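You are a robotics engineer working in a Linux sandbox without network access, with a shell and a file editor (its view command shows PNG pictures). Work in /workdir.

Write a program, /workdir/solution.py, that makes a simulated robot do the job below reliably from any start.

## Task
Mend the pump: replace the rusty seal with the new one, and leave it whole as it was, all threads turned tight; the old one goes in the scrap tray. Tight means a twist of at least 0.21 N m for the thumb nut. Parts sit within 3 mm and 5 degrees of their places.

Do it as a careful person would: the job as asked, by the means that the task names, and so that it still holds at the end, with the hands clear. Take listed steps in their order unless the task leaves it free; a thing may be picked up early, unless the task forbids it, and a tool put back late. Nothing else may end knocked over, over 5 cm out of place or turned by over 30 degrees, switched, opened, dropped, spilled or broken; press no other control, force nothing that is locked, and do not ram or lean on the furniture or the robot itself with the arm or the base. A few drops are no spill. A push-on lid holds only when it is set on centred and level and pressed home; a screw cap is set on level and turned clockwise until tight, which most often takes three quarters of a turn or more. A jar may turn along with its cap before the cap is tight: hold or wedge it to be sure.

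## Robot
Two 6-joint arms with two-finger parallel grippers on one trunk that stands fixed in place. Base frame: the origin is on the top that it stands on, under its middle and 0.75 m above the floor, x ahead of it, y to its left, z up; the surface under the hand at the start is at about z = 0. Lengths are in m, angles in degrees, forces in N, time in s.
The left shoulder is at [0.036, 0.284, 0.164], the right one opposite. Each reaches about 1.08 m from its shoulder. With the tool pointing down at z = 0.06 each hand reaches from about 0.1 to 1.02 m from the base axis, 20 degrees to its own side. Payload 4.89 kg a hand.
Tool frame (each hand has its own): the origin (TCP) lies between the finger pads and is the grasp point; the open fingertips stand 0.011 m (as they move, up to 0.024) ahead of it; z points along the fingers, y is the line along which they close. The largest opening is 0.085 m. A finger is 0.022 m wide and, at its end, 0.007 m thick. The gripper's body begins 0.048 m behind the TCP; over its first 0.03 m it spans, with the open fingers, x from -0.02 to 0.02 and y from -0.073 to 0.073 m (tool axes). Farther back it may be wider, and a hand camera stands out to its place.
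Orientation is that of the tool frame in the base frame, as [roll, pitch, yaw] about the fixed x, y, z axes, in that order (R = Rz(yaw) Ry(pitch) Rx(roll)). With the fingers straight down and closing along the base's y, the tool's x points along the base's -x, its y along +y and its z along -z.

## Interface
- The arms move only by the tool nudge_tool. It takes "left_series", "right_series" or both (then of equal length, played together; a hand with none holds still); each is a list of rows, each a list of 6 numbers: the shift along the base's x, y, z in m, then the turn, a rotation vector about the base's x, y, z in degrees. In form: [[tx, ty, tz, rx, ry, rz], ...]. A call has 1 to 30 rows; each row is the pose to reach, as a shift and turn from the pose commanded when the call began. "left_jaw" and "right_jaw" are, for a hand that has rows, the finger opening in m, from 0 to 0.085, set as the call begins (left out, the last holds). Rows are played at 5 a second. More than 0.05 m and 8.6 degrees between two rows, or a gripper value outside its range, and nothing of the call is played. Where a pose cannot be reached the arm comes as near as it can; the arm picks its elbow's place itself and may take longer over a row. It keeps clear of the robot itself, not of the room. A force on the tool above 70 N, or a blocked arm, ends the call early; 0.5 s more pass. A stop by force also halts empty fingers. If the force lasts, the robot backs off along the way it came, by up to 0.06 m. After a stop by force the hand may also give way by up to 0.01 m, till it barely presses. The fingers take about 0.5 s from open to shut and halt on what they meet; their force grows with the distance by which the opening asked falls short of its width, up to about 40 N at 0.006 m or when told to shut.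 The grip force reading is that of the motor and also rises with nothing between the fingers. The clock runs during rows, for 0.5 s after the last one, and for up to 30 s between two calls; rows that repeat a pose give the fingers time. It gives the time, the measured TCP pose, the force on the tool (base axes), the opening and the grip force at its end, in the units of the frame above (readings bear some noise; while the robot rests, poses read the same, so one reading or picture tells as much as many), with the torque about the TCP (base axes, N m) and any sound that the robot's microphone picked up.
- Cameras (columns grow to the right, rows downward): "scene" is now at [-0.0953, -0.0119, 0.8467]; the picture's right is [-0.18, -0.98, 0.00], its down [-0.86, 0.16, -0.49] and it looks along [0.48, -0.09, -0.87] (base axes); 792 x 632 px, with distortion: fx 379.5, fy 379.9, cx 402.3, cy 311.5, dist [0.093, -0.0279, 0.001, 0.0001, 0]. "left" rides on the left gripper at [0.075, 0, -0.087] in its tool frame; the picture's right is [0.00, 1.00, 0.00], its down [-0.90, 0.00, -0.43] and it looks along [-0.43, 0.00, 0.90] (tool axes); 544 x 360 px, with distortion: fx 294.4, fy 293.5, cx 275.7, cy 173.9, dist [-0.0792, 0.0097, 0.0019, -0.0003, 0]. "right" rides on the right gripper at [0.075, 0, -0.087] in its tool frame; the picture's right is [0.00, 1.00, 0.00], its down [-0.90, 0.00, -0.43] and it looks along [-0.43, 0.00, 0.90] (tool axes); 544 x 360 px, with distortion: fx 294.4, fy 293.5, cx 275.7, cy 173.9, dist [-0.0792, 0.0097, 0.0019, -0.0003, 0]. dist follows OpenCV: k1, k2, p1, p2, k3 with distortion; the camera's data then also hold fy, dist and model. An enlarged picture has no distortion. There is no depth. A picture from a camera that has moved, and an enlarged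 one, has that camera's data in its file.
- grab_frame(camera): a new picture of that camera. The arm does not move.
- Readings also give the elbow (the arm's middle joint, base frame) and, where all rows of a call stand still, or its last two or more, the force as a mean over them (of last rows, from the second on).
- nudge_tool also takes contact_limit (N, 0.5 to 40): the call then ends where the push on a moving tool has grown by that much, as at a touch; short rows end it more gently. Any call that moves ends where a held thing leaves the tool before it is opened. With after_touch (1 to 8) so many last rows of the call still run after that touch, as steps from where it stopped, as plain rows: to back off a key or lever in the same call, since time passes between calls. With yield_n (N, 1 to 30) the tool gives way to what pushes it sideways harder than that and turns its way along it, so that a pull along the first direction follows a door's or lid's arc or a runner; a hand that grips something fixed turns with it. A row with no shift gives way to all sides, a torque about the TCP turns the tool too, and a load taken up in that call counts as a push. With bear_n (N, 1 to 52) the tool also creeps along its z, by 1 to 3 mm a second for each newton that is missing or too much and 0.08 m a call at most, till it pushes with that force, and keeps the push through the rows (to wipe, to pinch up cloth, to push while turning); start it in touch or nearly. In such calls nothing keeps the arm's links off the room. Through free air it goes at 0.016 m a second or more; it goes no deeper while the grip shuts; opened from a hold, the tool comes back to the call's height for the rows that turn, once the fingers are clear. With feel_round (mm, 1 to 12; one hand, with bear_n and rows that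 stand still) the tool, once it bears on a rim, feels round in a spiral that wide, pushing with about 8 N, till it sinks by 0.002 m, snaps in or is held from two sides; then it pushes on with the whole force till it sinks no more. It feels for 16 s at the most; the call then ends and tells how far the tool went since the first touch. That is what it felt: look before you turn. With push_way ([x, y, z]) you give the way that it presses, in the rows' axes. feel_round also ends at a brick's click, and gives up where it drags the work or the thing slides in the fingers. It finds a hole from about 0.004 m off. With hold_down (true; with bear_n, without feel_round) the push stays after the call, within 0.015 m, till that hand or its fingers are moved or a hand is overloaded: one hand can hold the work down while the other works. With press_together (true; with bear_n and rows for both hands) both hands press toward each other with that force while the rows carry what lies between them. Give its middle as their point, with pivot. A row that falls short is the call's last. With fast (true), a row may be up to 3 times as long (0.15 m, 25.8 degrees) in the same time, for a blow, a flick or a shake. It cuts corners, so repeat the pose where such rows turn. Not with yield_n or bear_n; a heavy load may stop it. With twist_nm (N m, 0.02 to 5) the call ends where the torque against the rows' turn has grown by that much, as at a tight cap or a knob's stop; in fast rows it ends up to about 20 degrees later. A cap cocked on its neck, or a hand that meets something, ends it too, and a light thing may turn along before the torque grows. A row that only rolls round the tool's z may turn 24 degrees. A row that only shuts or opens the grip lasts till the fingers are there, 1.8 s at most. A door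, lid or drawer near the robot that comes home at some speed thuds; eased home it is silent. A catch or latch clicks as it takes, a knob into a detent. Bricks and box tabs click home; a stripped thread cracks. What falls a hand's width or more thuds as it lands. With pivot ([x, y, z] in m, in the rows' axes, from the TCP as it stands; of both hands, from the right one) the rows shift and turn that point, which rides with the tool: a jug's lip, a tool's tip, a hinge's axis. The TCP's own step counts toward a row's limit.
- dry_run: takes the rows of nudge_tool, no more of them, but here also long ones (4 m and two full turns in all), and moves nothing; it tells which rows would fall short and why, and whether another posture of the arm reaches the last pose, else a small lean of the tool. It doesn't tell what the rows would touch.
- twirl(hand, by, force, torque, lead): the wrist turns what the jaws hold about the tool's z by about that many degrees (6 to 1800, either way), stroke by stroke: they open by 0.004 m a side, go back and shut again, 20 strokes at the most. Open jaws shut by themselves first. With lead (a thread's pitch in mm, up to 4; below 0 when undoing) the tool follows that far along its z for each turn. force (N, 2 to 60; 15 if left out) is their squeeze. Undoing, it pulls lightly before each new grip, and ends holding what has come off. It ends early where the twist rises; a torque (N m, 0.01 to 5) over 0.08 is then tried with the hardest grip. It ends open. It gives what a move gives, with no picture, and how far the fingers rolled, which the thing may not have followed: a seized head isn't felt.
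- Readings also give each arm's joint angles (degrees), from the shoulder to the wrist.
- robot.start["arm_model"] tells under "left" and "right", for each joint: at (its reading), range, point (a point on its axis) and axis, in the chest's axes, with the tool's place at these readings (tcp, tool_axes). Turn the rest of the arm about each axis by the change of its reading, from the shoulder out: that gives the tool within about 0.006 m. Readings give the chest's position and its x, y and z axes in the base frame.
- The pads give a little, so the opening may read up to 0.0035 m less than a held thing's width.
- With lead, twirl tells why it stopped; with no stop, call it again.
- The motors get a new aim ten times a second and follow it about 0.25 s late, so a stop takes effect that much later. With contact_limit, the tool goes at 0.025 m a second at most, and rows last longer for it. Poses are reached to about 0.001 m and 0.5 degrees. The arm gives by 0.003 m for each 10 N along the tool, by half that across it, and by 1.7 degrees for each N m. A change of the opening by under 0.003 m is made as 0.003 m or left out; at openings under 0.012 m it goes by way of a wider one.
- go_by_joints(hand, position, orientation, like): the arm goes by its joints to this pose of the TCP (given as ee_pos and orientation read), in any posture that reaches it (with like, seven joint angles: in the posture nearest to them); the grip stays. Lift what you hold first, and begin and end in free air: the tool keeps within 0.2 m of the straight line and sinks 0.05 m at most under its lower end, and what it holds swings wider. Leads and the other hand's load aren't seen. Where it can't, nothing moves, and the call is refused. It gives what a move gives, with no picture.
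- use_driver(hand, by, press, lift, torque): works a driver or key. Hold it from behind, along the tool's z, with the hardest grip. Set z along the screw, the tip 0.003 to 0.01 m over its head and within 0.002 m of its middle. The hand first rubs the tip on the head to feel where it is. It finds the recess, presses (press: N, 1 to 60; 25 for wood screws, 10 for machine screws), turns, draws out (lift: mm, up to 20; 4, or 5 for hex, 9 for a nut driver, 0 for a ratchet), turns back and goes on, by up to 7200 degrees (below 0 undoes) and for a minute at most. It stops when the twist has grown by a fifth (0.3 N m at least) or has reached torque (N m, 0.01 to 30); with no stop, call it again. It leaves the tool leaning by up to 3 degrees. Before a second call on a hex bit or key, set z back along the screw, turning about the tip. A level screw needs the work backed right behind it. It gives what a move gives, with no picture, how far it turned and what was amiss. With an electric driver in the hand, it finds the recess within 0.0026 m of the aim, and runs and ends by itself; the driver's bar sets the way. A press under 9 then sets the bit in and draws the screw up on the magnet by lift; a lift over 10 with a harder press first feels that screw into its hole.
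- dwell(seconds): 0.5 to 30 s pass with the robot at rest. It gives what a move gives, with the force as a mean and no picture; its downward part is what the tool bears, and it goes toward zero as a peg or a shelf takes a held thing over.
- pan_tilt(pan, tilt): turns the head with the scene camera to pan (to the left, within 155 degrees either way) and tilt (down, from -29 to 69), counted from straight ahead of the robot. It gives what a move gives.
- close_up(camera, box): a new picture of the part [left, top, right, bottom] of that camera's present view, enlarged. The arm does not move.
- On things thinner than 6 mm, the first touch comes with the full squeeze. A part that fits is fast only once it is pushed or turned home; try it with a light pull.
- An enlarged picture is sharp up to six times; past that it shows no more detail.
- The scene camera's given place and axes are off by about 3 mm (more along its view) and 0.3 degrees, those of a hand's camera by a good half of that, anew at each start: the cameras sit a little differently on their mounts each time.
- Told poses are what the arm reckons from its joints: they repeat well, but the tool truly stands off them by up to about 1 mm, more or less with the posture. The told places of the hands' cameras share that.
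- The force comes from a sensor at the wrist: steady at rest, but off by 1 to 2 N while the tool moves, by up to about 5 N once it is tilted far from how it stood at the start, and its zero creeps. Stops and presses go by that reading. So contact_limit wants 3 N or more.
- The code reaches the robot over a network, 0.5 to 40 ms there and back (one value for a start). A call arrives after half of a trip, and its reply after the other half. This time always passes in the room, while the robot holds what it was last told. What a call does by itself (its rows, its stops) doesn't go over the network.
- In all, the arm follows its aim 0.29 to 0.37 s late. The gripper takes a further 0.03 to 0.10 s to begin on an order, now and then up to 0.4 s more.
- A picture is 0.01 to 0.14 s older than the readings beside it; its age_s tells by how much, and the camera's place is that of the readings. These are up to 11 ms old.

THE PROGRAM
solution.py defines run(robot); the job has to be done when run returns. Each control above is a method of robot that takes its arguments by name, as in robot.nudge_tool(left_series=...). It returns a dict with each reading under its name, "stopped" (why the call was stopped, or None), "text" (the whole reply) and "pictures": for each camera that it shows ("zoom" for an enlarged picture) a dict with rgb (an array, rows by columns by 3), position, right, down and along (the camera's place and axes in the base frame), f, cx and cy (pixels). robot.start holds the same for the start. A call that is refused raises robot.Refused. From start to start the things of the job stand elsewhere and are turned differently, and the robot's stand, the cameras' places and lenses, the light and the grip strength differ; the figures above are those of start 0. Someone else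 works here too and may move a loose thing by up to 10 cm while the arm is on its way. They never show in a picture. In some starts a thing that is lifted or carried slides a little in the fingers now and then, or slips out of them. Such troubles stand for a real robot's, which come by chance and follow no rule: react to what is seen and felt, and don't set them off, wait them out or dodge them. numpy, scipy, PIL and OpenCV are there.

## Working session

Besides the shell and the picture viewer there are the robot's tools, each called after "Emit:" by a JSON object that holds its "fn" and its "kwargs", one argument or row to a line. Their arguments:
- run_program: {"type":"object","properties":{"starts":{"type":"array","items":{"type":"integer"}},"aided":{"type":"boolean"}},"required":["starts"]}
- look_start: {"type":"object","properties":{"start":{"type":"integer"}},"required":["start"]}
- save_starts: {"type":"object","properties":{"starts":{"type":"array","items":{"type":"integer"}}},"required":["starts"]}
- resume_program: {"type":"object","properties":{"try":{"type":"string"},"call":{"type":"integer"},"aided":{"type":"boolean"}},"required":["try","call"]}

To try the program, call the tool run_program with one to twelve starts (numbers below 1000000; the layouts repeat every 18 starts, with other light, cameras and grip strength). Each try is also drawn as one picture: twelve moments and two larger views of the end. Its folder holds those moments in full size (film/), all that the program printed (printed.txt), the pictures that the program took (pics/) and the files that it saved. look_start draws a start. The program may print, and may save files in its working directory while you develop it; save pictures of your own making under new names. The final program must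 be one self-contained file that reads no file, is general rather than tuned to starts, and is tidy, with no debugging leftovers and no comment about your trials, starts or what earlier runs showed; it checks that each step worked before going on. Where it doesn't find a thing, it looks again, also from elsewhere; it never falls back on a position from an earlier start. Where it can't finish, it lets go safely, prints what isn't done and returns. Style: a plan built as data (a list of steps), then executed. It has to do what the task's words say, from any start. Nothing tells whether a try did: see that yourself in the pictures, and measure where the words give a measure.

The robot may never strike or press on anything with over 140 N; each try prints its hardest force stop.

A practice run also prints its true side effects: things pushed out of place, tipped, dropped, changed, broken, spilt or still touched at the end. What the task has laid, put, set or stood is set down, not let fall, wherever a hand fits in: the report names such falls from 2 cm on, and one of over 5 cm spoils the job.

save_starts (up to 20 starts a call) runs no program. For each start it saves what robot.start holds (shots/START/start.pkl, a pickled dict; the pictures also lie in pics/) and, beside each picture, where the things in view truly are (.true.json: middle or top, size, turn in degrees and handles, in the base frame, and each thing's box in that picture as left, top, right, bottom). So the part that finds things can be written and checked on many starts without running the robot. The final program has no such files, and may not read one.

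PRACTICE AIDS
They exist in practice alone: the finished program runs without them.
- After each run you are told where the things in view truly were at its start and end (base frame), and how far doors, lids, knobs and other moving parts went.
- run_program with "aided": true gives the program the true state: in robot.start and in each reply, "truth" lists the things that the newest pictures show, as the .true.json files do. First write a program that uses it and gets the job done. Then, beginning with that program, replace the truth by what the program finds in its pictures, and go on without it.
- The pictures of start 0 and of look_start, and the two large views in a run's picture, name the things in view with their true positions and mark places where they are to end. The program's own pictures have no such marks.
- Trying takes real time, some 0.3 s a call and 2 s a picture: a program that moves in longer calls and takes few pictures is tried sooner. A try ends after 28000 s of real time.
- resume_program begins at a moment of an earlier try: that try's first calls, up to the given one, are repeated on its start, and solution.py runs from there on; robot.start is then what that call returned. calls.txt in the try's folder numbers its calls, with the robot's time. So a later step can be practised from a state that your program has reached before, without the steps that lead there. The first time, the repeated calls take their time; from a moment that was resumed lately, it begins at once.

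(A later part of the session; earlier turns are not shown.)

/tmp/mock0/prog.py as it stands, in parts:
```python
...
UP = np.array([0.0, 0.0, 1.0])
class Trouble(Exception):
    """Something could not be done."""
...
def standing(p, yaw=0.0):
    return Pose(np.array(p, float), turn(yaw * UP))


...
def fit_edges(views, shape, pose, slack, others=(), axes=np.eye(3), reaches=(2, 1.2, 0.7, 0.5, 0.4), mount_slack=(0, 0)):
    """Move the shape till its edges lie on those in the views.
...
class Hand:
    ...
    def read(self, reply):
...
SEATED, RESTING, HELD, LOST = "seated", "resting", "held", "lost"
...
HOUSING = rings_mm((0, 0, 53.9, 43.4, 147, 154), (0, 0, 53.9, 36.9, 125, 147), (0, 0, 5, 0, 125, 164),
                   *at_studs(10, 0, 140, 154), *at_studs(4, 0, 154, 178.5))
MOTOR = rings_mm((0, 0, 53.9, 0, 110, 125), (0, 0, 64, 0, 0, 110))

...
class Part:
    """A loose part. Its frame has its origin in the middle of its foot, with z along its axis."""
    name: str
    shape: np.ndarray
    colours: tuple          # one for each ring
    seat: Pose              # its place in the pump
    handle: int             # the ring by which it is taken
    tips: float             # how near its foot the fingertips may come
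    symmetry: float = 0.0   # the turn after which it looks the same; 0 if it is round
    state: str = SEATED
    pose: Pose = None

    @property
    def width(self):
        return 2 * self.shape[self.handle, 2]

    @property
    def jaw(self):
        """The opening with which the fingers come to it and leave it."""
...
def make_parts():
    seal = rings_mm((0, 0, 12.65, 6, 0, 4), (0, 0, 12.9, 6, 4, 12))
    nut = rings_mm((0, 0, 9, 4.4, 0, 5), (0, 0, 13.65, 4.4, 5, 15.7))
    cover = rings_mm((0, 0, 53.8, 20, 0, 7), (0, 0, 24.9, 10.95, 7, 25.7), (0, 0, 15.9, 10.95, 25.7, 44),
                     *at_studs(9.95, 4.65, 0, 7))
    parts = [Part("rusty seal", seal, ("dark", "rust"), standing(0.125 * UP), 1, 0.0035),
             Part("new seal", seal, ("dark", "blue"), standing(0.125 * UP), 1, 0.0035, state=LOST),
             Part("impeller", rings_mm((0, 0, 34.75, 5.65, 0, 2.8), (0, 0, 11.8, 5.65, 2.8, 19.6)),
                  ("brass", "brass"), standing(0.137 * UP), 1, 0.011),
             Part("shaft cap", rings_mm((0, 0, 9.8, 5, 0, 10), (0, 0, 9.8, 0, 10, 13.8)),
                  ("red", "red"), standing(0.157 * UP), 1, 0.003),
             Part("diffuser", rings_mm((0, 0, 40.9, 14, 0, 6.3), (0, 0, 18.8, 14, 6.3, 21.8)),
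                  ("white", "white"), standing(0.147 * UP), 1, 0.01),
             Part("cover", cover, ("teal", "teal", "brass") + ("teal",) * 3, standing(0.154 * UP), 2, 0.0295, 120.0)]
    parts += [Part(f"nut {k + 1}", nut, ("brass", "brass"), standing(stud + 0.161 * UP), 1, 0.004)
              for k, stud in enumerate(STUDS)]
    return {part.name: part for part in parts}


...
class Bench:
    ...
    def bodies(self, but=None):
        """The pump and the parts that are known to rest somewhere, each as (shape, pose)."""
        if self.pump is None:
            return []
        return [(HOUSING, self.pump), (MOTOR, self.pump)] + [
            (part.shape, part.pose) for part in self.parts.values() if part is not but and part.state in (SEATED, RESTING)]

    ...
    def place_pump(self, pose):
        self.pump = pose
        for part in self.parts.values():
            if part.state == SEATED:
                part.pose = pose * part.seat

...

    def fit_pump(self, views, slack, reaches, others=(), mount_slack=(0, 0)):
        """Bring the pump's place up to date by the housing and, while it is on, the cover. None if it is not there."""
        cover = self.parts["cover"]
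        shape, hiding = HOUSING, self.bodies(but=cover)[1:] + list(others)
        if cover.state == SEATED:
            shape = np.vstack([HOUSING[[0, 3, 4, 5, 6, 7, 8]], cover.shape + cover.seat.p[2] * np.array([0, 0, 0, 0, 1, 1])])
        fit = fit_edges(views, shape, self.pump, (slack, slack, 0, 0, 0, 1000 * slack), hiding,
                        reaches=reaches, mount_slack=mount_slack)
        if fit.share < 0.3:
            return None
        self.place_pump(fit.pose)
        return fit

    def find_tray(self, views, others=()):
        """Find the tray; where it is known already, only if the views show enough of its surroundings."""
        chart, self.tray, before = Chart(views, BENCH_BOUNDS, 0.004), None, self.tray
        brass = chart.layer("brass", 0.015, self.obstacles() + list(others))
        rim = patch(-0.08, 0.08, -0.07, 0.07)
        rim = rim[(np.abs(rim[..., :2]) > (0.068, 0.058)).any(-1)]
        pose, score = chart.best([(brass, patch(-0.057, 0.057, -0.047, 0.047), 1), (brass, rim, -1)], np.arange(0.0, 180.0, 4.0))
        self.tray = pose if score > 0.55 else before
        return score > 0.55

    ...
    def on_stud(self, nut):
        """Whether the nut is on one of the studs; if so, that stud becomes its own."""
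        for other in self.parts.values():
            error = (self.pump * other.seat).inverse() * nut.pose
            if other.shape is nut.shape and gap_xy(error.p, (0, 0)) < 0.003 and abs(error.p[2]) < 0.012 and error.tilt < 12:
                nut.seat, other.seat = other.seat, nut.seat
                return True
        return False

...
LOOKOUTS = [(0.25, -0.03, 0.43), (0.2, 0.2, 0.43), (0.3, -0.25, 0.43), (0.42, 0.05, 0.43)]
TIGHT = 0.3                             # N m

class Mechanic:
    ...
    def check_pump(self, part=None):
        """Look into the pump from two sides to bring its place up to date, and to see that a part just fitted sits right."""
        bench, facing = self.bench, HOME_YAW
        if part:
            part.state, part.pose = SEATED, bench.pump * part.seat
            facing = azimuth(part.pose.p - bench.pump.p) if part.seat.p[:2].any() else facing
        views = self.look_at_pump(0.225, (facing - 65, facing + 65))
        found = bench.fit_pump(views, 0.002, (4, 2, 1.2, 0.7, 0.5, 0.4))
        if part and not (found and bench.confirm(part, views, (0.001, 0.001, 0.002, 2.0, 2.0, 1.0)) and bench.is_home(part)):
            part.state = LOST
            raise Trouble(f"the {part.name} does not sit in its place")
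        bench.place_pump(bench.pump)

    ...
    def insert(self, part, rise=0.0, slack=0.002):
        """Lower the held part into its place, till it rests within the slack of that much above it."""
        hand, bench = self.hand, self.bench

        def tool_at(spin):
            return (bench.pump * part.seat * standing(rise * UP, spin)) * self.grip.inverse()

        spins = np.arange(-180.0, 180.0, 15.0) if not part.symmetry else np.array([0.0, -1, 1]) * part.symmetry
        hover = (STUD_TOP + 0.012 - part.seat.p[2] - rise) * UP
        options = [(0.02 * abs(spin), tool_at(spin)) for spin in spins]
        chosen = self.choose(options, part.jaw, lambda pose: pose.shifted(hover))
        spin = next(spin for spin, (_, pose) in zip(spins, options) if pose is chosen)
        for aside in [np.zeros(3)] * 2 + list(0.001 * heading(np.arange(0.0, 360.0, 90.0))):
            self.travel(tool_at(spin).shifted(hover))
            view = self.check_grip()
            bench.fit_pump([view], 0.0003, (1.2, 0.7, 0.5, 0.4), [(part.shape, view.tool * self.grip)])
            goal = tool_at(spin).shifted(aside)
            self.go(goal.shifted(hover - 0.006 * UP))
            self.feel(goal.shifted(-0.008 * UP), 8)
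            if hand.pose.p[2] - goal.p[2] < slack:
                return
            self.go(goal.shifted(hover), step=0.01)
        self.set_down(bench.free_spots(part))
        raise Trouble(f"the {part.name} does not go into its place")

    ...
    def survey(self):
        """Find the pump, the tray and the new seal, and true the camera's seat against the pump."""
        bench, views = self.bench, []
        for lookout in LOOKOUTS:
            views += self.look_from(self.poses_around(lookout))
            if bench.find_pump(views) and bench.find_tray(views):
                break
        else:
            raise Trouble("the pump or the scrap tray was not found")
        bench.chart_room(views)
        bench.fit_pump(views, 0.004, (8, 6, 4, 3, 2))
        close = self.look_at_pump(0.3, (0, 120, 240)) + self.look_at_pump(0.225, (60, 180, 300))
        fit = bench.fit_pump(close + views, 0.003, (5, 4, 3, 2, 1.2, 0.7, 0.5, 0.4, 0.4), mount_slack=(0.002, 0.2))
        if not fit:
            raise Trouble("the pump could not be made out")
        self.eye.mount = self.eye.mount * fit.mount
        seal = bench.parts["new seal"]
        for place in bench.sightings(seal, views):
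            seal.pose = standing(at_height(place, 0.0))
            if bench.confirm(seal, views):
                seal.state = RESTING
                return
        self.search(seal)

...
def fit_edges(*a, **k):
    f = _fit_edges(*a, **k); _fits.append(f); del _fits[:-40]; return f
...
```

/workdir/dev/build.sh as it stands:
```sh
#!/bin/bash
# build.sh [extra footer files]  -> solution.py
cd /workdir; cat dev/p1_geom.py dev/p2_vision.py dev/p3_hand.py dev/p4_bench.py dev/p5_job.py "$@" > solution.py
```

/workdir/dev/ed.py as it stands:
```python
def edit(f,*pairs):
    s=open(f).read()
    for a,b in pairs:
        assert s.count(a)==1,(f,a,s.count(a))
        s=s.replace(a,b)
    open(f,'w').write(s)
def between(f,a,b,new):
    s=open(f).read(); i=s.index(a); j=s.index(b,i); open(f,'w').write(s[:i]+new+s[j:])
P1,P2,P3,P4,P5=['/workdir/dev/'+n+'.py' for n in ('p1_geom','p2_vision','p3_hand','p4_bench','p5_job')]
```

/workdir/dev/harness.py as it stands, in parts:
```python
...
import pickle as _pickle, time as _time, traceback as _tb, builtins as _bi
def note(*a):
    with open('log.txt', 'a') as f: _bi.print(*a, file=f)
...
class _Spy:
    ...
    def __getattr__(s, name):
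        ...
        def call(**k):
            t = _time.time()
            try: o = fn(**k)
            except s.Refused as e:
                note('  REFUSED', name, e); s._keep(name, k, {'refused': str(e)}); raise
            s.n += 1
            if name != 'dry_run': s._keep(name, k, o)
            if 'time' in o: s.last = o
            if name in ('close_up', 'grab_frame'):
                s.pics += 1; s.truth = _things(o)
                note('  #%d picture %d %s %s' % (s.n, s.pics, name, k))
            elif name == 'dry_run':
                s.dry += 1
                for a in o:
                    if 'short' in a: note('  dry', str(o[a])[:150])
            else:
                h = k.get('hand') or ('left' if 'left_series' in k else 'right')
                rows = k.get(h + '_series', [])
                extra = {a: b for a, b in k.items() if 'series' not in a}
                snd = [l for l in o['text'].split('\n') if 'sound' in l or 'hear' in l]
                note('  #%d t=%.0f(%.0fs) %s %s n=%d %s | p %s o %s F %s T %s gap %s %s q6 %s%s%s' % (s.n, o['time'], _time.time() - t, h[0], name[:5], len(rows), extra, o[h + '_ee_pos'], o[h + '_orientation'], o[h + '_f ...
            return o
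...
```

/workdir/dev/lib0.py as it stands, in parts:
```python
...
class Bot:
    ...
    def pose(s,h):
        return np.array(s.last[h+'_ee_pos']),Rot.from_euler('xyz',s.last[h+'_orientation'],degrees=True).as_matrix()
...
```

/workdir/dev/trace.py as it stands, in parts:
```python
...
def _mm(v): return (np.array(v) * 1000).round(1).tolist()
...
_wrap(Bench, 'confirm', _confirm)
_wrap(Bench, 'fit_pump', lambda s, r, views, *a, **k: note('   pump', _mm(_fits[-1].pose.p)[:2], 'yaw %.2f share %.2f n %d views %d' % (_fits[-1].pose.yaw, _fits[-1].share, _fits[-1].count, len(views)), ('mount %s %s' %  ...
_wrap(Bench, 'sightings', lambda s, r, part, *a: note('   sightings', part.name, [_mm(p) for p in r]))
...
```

```bash
cd /workdir; python3 - <<'E'
exec(open('dev/ed.py').read())
between(P4,'    def fit_pump','    def find_tray','''    def fit_pump(self, views, slack, reaches, twists=(0.0,), others=(), mount_slack=(0, 0)):
        """Bring the pump's place up to date by its housing, cover and nuts. None if it is not there."""
        outer = [part for part in self.parts.values() if part.state == SEATED and (part.symmetry or part.threaded)]
        shape = np.vstack([HOUSING] + [part.shape + part.seat.p @ RING_SHIFT for part in outer])
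        hiding = [body for body in self.bodies()[1:] if all(body[1] is not part.pose for part in outer)] + list(others)
        fit = max((fit_edges(views, shape, self.pump * standing(np.zeros(3), twist), (slack, slack, 0, 0, 0, 1000 * slack),
                             hiding, reaches=reaches, mount_slack=mount_slack) for twist in twists), key=lambda fit: fit.share)
        if fit.share < 0.3:
            return None
        self.place_pump(fit.pose)
        return fit

''')
edit(P4,('MOTOR = rings_mm','RING_SHIFT = np.array([[1, 0, 0, 0, 0, 0], [0, 1, 0, 0, 0, 0], [0, 0, 0, 0, 1, 1]])\nMOTOR = rings_mm'),
 ('    state: str = SEATED\n','    threaded: bool = False\n    state: str = SEATED\n'),
 ('standing(stud + 0.161 * UP), 1, 0.004)','standing(stud + 0.161 * UP), 1, 0.004, threaded=True)'),
 ('other.shape is nut.shape and','other.threaded and'))
edit(P5,('''        fit = bench.fit_pump(close + views, 0.003, (5, 4,''','''        bench.fit_pump(close, 0.003, (5, 4, 3, 2, 1.5), TWISTS)
        fit = bench.fit_pump(close + views, 0.003, (4,'''),
 ('(1.2, 0.7, 0.5, 0.4), [(part.shape, view.tool * self.grip)])','(1.2, 0.7, 0.5, 0.4), others=[(part.shape, view.tool * self.grip)])'),
 ('found = bench.fit_pump(views, 0.002, (4, 2, 1.2, 0.7, 0.5, 0.4))','found = bench.fit_pump(views, 0.002, (4, 2, 1.2, 0.7, 0.5, 0.4), TWISTS)'),
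 ('TIGHT = 0.3 ','TWISTS = (0.0, -4.0, 4.0, -8.0, 8.0)     # by so much the pump may be turned from where it is thought to stand\nTIGHT = 0.3 '))
E
export OMP_NUM_THREADS=1; python3 dev/mock.py 3 | cut -c1-200; grep "  pump" /tmp/mock3/log.txt | head -8
```

```text
The pump is mended.
sim 969 s, real 29 s, 140 pictures unused {}
rusty seal [-133.0, -300.0, -121.0] False | new seal [0.0, -0.1, 0.0] False | impeller [-0.0, -0.0, 0.0] False | shaft cap [0.0, -0.0, 0.0] True | diffuser [-0.1, 0.1, 0.0] False | cover [-0.1, -0.0, 
   pump [196.9, 150.6] yaw -0.15 share 0.53 n 3225 views 4 
   pump [197.0, 150.8] yaw 6.63 share 0.31 n 5759 views 6 
   pump [195.0, 150.0] yaw -0.01 share 0.76 n 9048 views 10 mount [2.1, -2.6, 0.5] [-0.06 -0.05 -0.01]
   pump [195.0, 150.0] yaw 8.84 share 0.47 n 1751 views 2 
   pump [195.0, 150.0] yaw 7.44 share 0.47 n 1822 views 2 
   pump [195.0, 150.0] yaw 6.99 share 0.47 n 1852 views 2 
   pump [194.9, 150.0] yaw 7.12 share 0.42 n 1336 views 2 
   pump [194.9, 150.0] yaw 7.16 share 0.51 n 1683 views 2 
```

```bash
cd /workdir; python3 - <<'E'
exec(open('dev/ed.py').read())
between(P5,'        bench.fit_pump(close, 0.003, (5, 4, 3, 2, 1.5), TWISTS)','        seal = bench.parts["new seal"]','''        for reaches in ((5, 4, 3, 2, 1.2), (2, 1.2, 0.7, 0.5, 0.4)):
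            fit = bench.fit_pump(close + views, 0.003, reaches, mount_slack=(0.002, 0.2))
            if not fit:
                raise Trouble("the pump could not be made out")
            self.eye.mount = self.eye.mount * fit.mount
            bench.fit_pump(close, 0.002, (4, 2, 1.2, 0.7, 0.5, 0.4), TWISTS)
''')
edit('dev/trace.py',("_mm(_fits[-1].pose.p)[:2], 'yaw %.2f share %.2f n %d views %d' % (_fits[-1].pose.yaw, _fits[-1].share, _fits[-1].count, len(views))","bool(r), _mm((r or _fits[-1]).pose.p)[:2], 'yaw %.2f share %.2f n %d views %d' % ((r or _fits[-1]).pose.yaw, (r or _fits[-1]).share, (r or _fits[-1]).count, len(views))"))
E
export OMP_NUM_THREADS=1; (python3 dev/mock.py 3 | cut -c1-200; grep "  pump" /tmp/mock3/log.txt | head -8) &
(python3 dev/mock.py 4 "move:new seal=45" "slide:cover:2=(4,0,0)" "slide:impeller:2=(-4,0,1)" "drop:nut 1:1=(0.33,-0.2,0,90)" "drop:new seal:1=(0.3,-0.25,0,90)" "move:cover=200" | cut -c1-300;  grep MOCK /tmp/mock4/log.txt) > /tmp/b.out 2>&1; wait; cat /tmp/b.out
```

```text
The pump is mended.
sim 968 s, real 31 s, 140 pictures unused {}
rusty seal [-133.0, -300.0, -121.0] False | new seal [0.0, 0.0, 0.0] False | impeller [0.0, 0.0, 0.0] False | shaft cap [0.1, -0.0, 0.0] True | diffuser [-0.0, 0.1, 0.0] False | cover [-0.0, -0.0, 0.0
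   pump True [196.9, 150.6] yaw -0.15 share 0.53 n 3225 views 4 
   pump True [195.0, 150.0] yaw -0.00 share 0.82 n 9057 views 10 mount [2.1, -2.6, 0.4] [-0.07 -0.05 -0.02]
   pump True [195.0, 150.0] yaw -0.00 share 0.76 n 5824 views 6 
   pump True [195.0, 150.0] yaw -0.01 share 0.77 n 9043 views 10 mount [-0.0, 0.1, 0.1] [0.01 0.   0.  ]
   pump True [195.0, 150.0] yaw -0.01 share 0.77 n 5822 views 6 
   pump True [195.0, 150.0] yaw -0.00 share 0.76 n 1741 views 2 
   pump True [195.0, 150.0] yaw 0.00 share 0.73 n 1790 views 2 
   pump True [195.0, 150.0] yaw -0.01 share 0.71 n 1832 views 2 
fit the new seal: the new seal is not where it was
fit the new seal: the new seal slipped out of the fingers
fit the new seal: there is no clear way for the arm
fit the new seal: there is no clear way for the arm
fit the new seal: there is no clear way for the arm
fit the new seal: there is no clear way for the arm
Not done: fit the new seal; fit the impeller; press on the shaft cap; fit the diffuser; fit the cover; screw nut 1 tight; screw nut 2 tight; screw nut 3 tight; draw the hand clear.
sim 837 s, real 53 s, 140 pictures unused {'slide:cover:2': '(4,0,0)', 'slide:impeller:2': '(-4,0,1)', 'drop:nut 1:1': '(0.33,-0.2,0,90)'}
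rusty seal [15.0, -329.9, -121.0] False | new seal [110.1, -350.1, -112.1] False | impeller [167.0, -94.0, -137.0] False | shaft cap [119.0, -166.0, -157.0] False | diffuser [271.0, -198.0, -147.0] False | cover [210.4, -188.7, -154.0] False | nut 1 [113.0, -198.0, -161.0] False | nut 2 [158.0, -299
MOCK moved
MOCK moved
MOCK drop [ 0.30505704 -0.25012979  0.01289575]
```

```bash
cd /workdir; awk '/MOCK drop/{f=1} f' /tmp/mock4/log.txt | cut -c1-230 | head -70
```

```text
MOCK drop [ 0.30505704 -0.25012979  0.01289575]
  #481 t=564(0s) r nudge n=6 {} | p [0.3216, -0.0324, 0.1097] o [-180.0, -0.0, -135.0] F [0.0, 0.0, 0.0] T [0.0, 0.0, 0.0] gap 0 0.1 q6 0.5 STOP the held thing left the tool
PRINT fit the new seal: the new seal slipped out of the fingers
STEP fit the new seal
  #484 t=565(0s) r nudge n=6 {} | p [0.3216, -0.0324, 0.3] o [-180.0, -0.0, -135.0] F [0.0, 0.0, 0.0] T [0.0, 0.0, 0.0] gap 0 0.1 q6 0.5
  #485 t=569(0s) r nudge n=16 {} | p [0.3217, -0.0324, 0.3] o [-180.0, -0.0, 110.0] F [0.0, 0.0, 0.0] T [0.0, 0.0, 0.0] gap 0 0.1 q6 0.5
  #486 t=570(0s) r nudge n=1 {'right_jaw': 0.085} | p [0.3217, -0.0324, 0.3] o [-180.0, -0.0, 110.0] F [0.0, 0.0, 0.0] T [0.0, 0.0, 0.0] gap 0.085 0.1 q6 0.5
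  #487 picture 91 grab_frame {'camera': 'right'}
  #490 t=573(0s) r nudge n=13 {} | p [0.3217, -0.0324, 0.3] o [-180.0, -0.0, -160.0] F [0.0, 0.0, 0.0] T [0.0, 0.0, 0.0] gap 0.085 0.1 q6 0.5
  #491 picture 92 grab_frame {'camera': 'right'}
  #494 t=576(0s) r nudge n=13 {} | p [0.3216, -0.0324, 0.3] o [-180.0, -0.0, -70.0] F [0.0, 0.0, 0.0] T [0.0, 0.0, 0.0] gap 0.085 0.1 q6 0.5
  #495 picture 93 grab_frame {'camera': 'right'}
  #498 t=579(0s) r nudge n=13 {} | p [0.3217, -0.0324, 0.3] o [-180.0, -0.0, 20.0] F [0.0, 0.0, 0.0] T [0.0, 0.0, 0.0] gap 0.085 0.1 q6 0.5
  #499 picture 94 grab_frame {'camera': 'right'}
   sightings new seal [[296.5, -251.5, 10.0], [62.5, -17.5, 10.0]]
   chose [258.9, -251.5, 113.4] yaw 180 lean 20 dry 130
  #503 t=584(0s) r nudge n=24 {} | p [0.2697, -0.2137, 0.3] o [-169.4, 12.9, -140.0] F [0.0, 0.0, 0.0] T [0.0, 0.0, 0.0] gap 0.085 0.1 q6 0.5
  #504 t=586(0s) r nudge n=6 {} | p [0.2589, -0.2515, 0.3] o [-180.0, 20.0, -180.0] F [0.0, 0.0, 0.0] T [0.0, 0.0, 0.0] gap 0.085 0.1 q6 0.5
  #505 t=588(0s) r nudge n=6 {'right_jaw': 0.085} | p [0.2589, -0.2515, 0.1133] o [-180.0, 20.0, -180.0] F [0.0, 0.0, 0.0] T [0.0, 0.0, 0.0] gap 0.085 0.1 q6 0.5
  #506 picture 95 close_up {'camera': 'right', 'box': [185, 90, 366, 210]}
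   chose [315.3, -284.1, 113.4] yaw -60 lean 20 dry 133
  #510 t=592(0s) r nudge n=20 {} | p [0.3153, -0.2841, 0.1133] o [-180.0, 20.0, -60.0] F [0.0, 0.0, 0.0] T [0.0, 0.0, 0.0] gap 0.085 0.1 q6 0.5
  #511 picture 96 close_up {'camera': 'right', 'box': [185, 90, 366, 210]}
   chose [315.3, -218.9, 113.4] yaw 60 lean 20 dry 136
  #515 t=598(0s) r nudge n=24 {} | p [0.3153, -0.2406, 0.1134] o [-169.0, -4.4, 141.3] F [0.0, 0.0, 0.0] T [0.0, 0.0, 0.0] gap 0.085 0.1 q6 0.5
  #516 t=601(0s) r nudge n=13 {} | p [0.3153, -0.2189, 0.1134] o [-180.0, 20.0, 60.0] F [0.0, 0.0, 0.0] T [0.0, 0.0, 0.0] gap 0.085 0.1 q6 0.5
  #517 picture 97 close_up {'camera': 'right', 'box': [185, 90, 366, 210]}
   confirm new seal False [300.9, -252.0, 10.5] tilt 42.5 yaw 8.1 share 0.23 n 436 col 0.51 TRUE [0.2991, -0.25, 0.0129] tilt 90 yaw 89
   chose [91.0, -17.5, 116.3] yaw 180 lean 15 dry 139
  #521 t=602(0s) r nudge n=3 {} | p [0.3153, -0.2189, 0.1662] o [-180.0, 20.0, 60.0] F [0.0, 0.0, 0.0] T [0.0, 0.0, 0.0] gap 0.085 0.1 q6 0.5
  #522 t=606(0s) r nudge n=18 {} | p [0.091, -0.0175, 0.1663] o [180.0, -15.0, -180.0] F [0.0, 0.0, 0.0] T [0.0, 0.0, 0.0] gap 0.085 0.1 q6 0.5
  #523 t=607(0s) r nudge n=3 {'right_jaw': 0.085} | p [0.091, -0.0175, 0.1162] o [180.0, -15.0, -180.0] F [0.0, 0.0, 0.0] T [0.0, 0.0, 0.0] gap 0.085 0.1 q6 0.5
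  #524 picture 98 close_up {'camera': 'right', 'box': [185, 90, 366, 210]}
   chose [81.3, -50.1, 113.4] yaw -60 lean 20 dry 142
  #528 t=608(0s) r nudge n=2 {} | p [0.091, -0.0175, 0.1412] o [180.0, -15.0, -180.0] F [0.0, 0.0, 0.0] T [0.0, 0.0, 0.0] gap 0.085 0.1 q6 0.5
  #529 t=612(0s) r nudge n=17 {} | p [0.0813, -0.0501, 0.1412] o [-180.0, 20.0, -60.0] F [0.0, 0.0, 0.0] T [0.0, 0.0, 0.0] gap 0.085 0.1 q6 0.5
  #530 t=613(0s) r nudge n=2 {'right_jaw': 0.085} | p [0.0813, -0.0501, 0.1134] o [-180.0, 20.0, -60.0] F [0.0, 0.0, 0.0] T [0.0, 0.0, 0.0] gap 0.085 0.1 q6 0.5
  #531 picture 99 close_up {'camera': 'right', 'box': [185, 90, 366, 210]}
   chose [110.1, 15.8, 169.7] yaw 35 lean 20 dry 145
  #535 t=614(0s) r nudge n=3 {} | p [0.0813, -0.0501, 0.1698] o [-180.0, 20.0, -60.0] F [0.0, 0.0, 0.0] T [0.0, 0.0, 0.0] gap 0.085 0.1 q6 0.5
  #536 t=617(0s) r nudge n=13 {} | p [0.1101, 0.0159, 0.1697] o [-180.0, 20.0, 35.0] F [0.0, 0.0, 0.0] T [0.0, 0.0, 0.0] gap 0.085 0.1 q6 0.5
  #537 picture 100 close_up {'camera': 'right', 'box': [194, 72, 357, 180]}
   confirm new seal False [44.1, -17.4, 0.0] tilt 0.0 yaw -0.0 share 0.13 n 426 col 0.14 TRUE [0.2991, -0.25, 0.0129] tilt 90 yaw 89
  #540 t=619(0s) r nudge n=8 {} | p [0.1101, 0.0159, 0.43] o [-180.0, 20.0, 35.0] F [0.0, 0.0, 0.0] T [0.0, 0.0, 0.0] gap 0.085 0.1 q6 0.5
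  #541 t=621(0s) r nudge n=5 {} | p [0.25, -0.03, 0.43] o [-180.0, -0.0, 20.0] F [0.0, 0.0, 0.0] T [0.0, 0.0, 0.0] gap 0.085 0.1 q6 0.5
  #542 picture 101 grab_frame {'camera': 'right'}
  #545 t=624(0s) r nudge n=13 {} | p [0.25, -0.03, 0.43] o [-180.0, -0.0, -70.0] F [0.0, 0.0, 0.0] T [0.0, 0.0, 0.0] gap 0.085 0.1 q6 0.5
  #546 picture 102 grab_frame {'camera': 'right'}
  #549 t=627(0s) r nudge n=13 {} | p [0.25, -0.03, 0.43] o [-180.0, -0.0, -160.0] F [0.0, 0.0, 0.0] T [0.0, 0.0, 0.0] gap 0.085 0.1 q6 0.5
  #550 picture 103 grab_frame {'camera': 'right'}
  #553 t=630(0s) r nudge n=13 {} | p [0.25, -0.03, 0.43] o [-180.0, -0.0, 110.0] F [0.0, 0.0, 0.0] T [0.0, 0.0, 0.0] gap 0.085 0.1 q6 0.5
  #554 picture 104 grab_frame {'camera': 'right'}
   sightings new seal [[296.5, -251.5, 10.0], [62.5, -14.5, 10.0], [-108.5, -23.5, 10.0]]
   chose [258.9, -251.5, 113.4] yaw 180 lean 20 dry 156
  #558 t=633(0s) r nudge n=14 {} | p [0.2589, -0.2515, 0.43] o [-180.0, 20.0, -180.0] F [0.0, 0.0, 0.0] T [0.0, 0.0, 0.0] gap 0.085 0.1 q6 0.5
  #559 t=635(0s) r nudge n=9 {'right_jaw': 0.085} | p [0.2589, -0.2515, 0.1134] o [-180.0, 20.0, -180.0] F [0.0, 0.0, 0.0] T [0.0, 0.0, 0.0] gap 0.085 0.1 q6 0.5
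  #560 picture 105 close_up {'camera': 'right', 'box': [185, 90, 366, 210]}
   chose [315.3, -284.1, 113.4] yaw -60 lean 20 dry 159
  #564 t=640(0s) r nudge n=20 {} | p [0.3153, -0.2841, 0.1134] o [-180.0, 20.0, -60.0] F [0.0, 0.0, 0.0] T [0.0, 0.0, 0.0] gap 0.085 0.1 q6 0.5
  #565 picture 106 close_up {'camera': 'right', 'box': [185, 90, 366, 210]}
   chose [315.3, -218.9, 113.4] yaw 60 lean 20 dry 162
  #569 t=645(0s) r nudge n=24 {} | p [0.3153, -0.2406, 0.1134] o [-169.0, -4.4, 141.3] F [0.0, 0.0, 0.0] T [0.0, 0.0, 0.0] gap 0.085 0.1 q6 0.5
  #570 t=648(0s) r nudge n=13 {} | p [0.3153, -0.2189, 0.1134] o [-180.0, 20.0, 60.0] F [0.0, 0.0, 0.0] T [0.0, 0.0, 0.0] gap 0.085 0.1 q6 0.5
  #571 picture 107 close_up {'camera': 'right', 'box': [185, 90, 366, 210]}
   confirm new seal False [300.7, -249.1, 10.6] tilt 42.2 yaw -9.3 share 0.23 n 444 col 0.52 TRUE [0.2991, -0.25, 0.0129] tilt 90 yaw 89
   chose [91.0, -14.5, 116.3] yaw 180 lean 15 dry 165
  #575 t=649(0s) r nudge n=3 {} | p [0.3153, -0.2189, 0.1912] o [-180.0, 20.0, 60.0] F [0.0, 0.0, 0.0] T [0.0, 0.0, 0.0] gap 0.085 0.1 q6 0.5
  #576 t=654(0s) r nudge n=18 {} | p [0.091, -0.0145, 0.1913] o [180.0, -15.0, -180.0] F [0.0, 0.0, 0.0] T [0.0, 0.0, 0.0] gap 0.085 0.1 q6 0.5
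  #577 t=655(0s) r nudge n=3 {'right_jaw': 0.085} | p [0.0909, -0.0145, 0.1162] o [180.0, -15.0, -180.0] F [0.0, 0.0, 0.0] T [0.0, 0.0, 0.0] gap 0.085 0.1 q6 0.5
  #578 picture 108 close_up {'camera': 'right', 'box': [185, 90, 366, 210]}
```

```bash
cd /workdir; python3 - <<'E'
exec(open('dev/ed.py').read())
edit('dev/harness.py',("            t = _time.time()\n            try: o = fn(**k)","            t = _time.time()\n            if t - _T0 > _LIMIT or s.pics > _PICS: raise RuntimeError('dev limit')\n            try: o = fn(**k)"),
("def note(*a):","_T0 = _time.time(); _LIMIT = 5400; _PICS = 260\ndef note(*a):"))
E
dev/build.sh dev/harness.py dev/trace.py; python3 -c "import ast;ast.parse(open('solution.py').read())"
```

```text
(no output)
```

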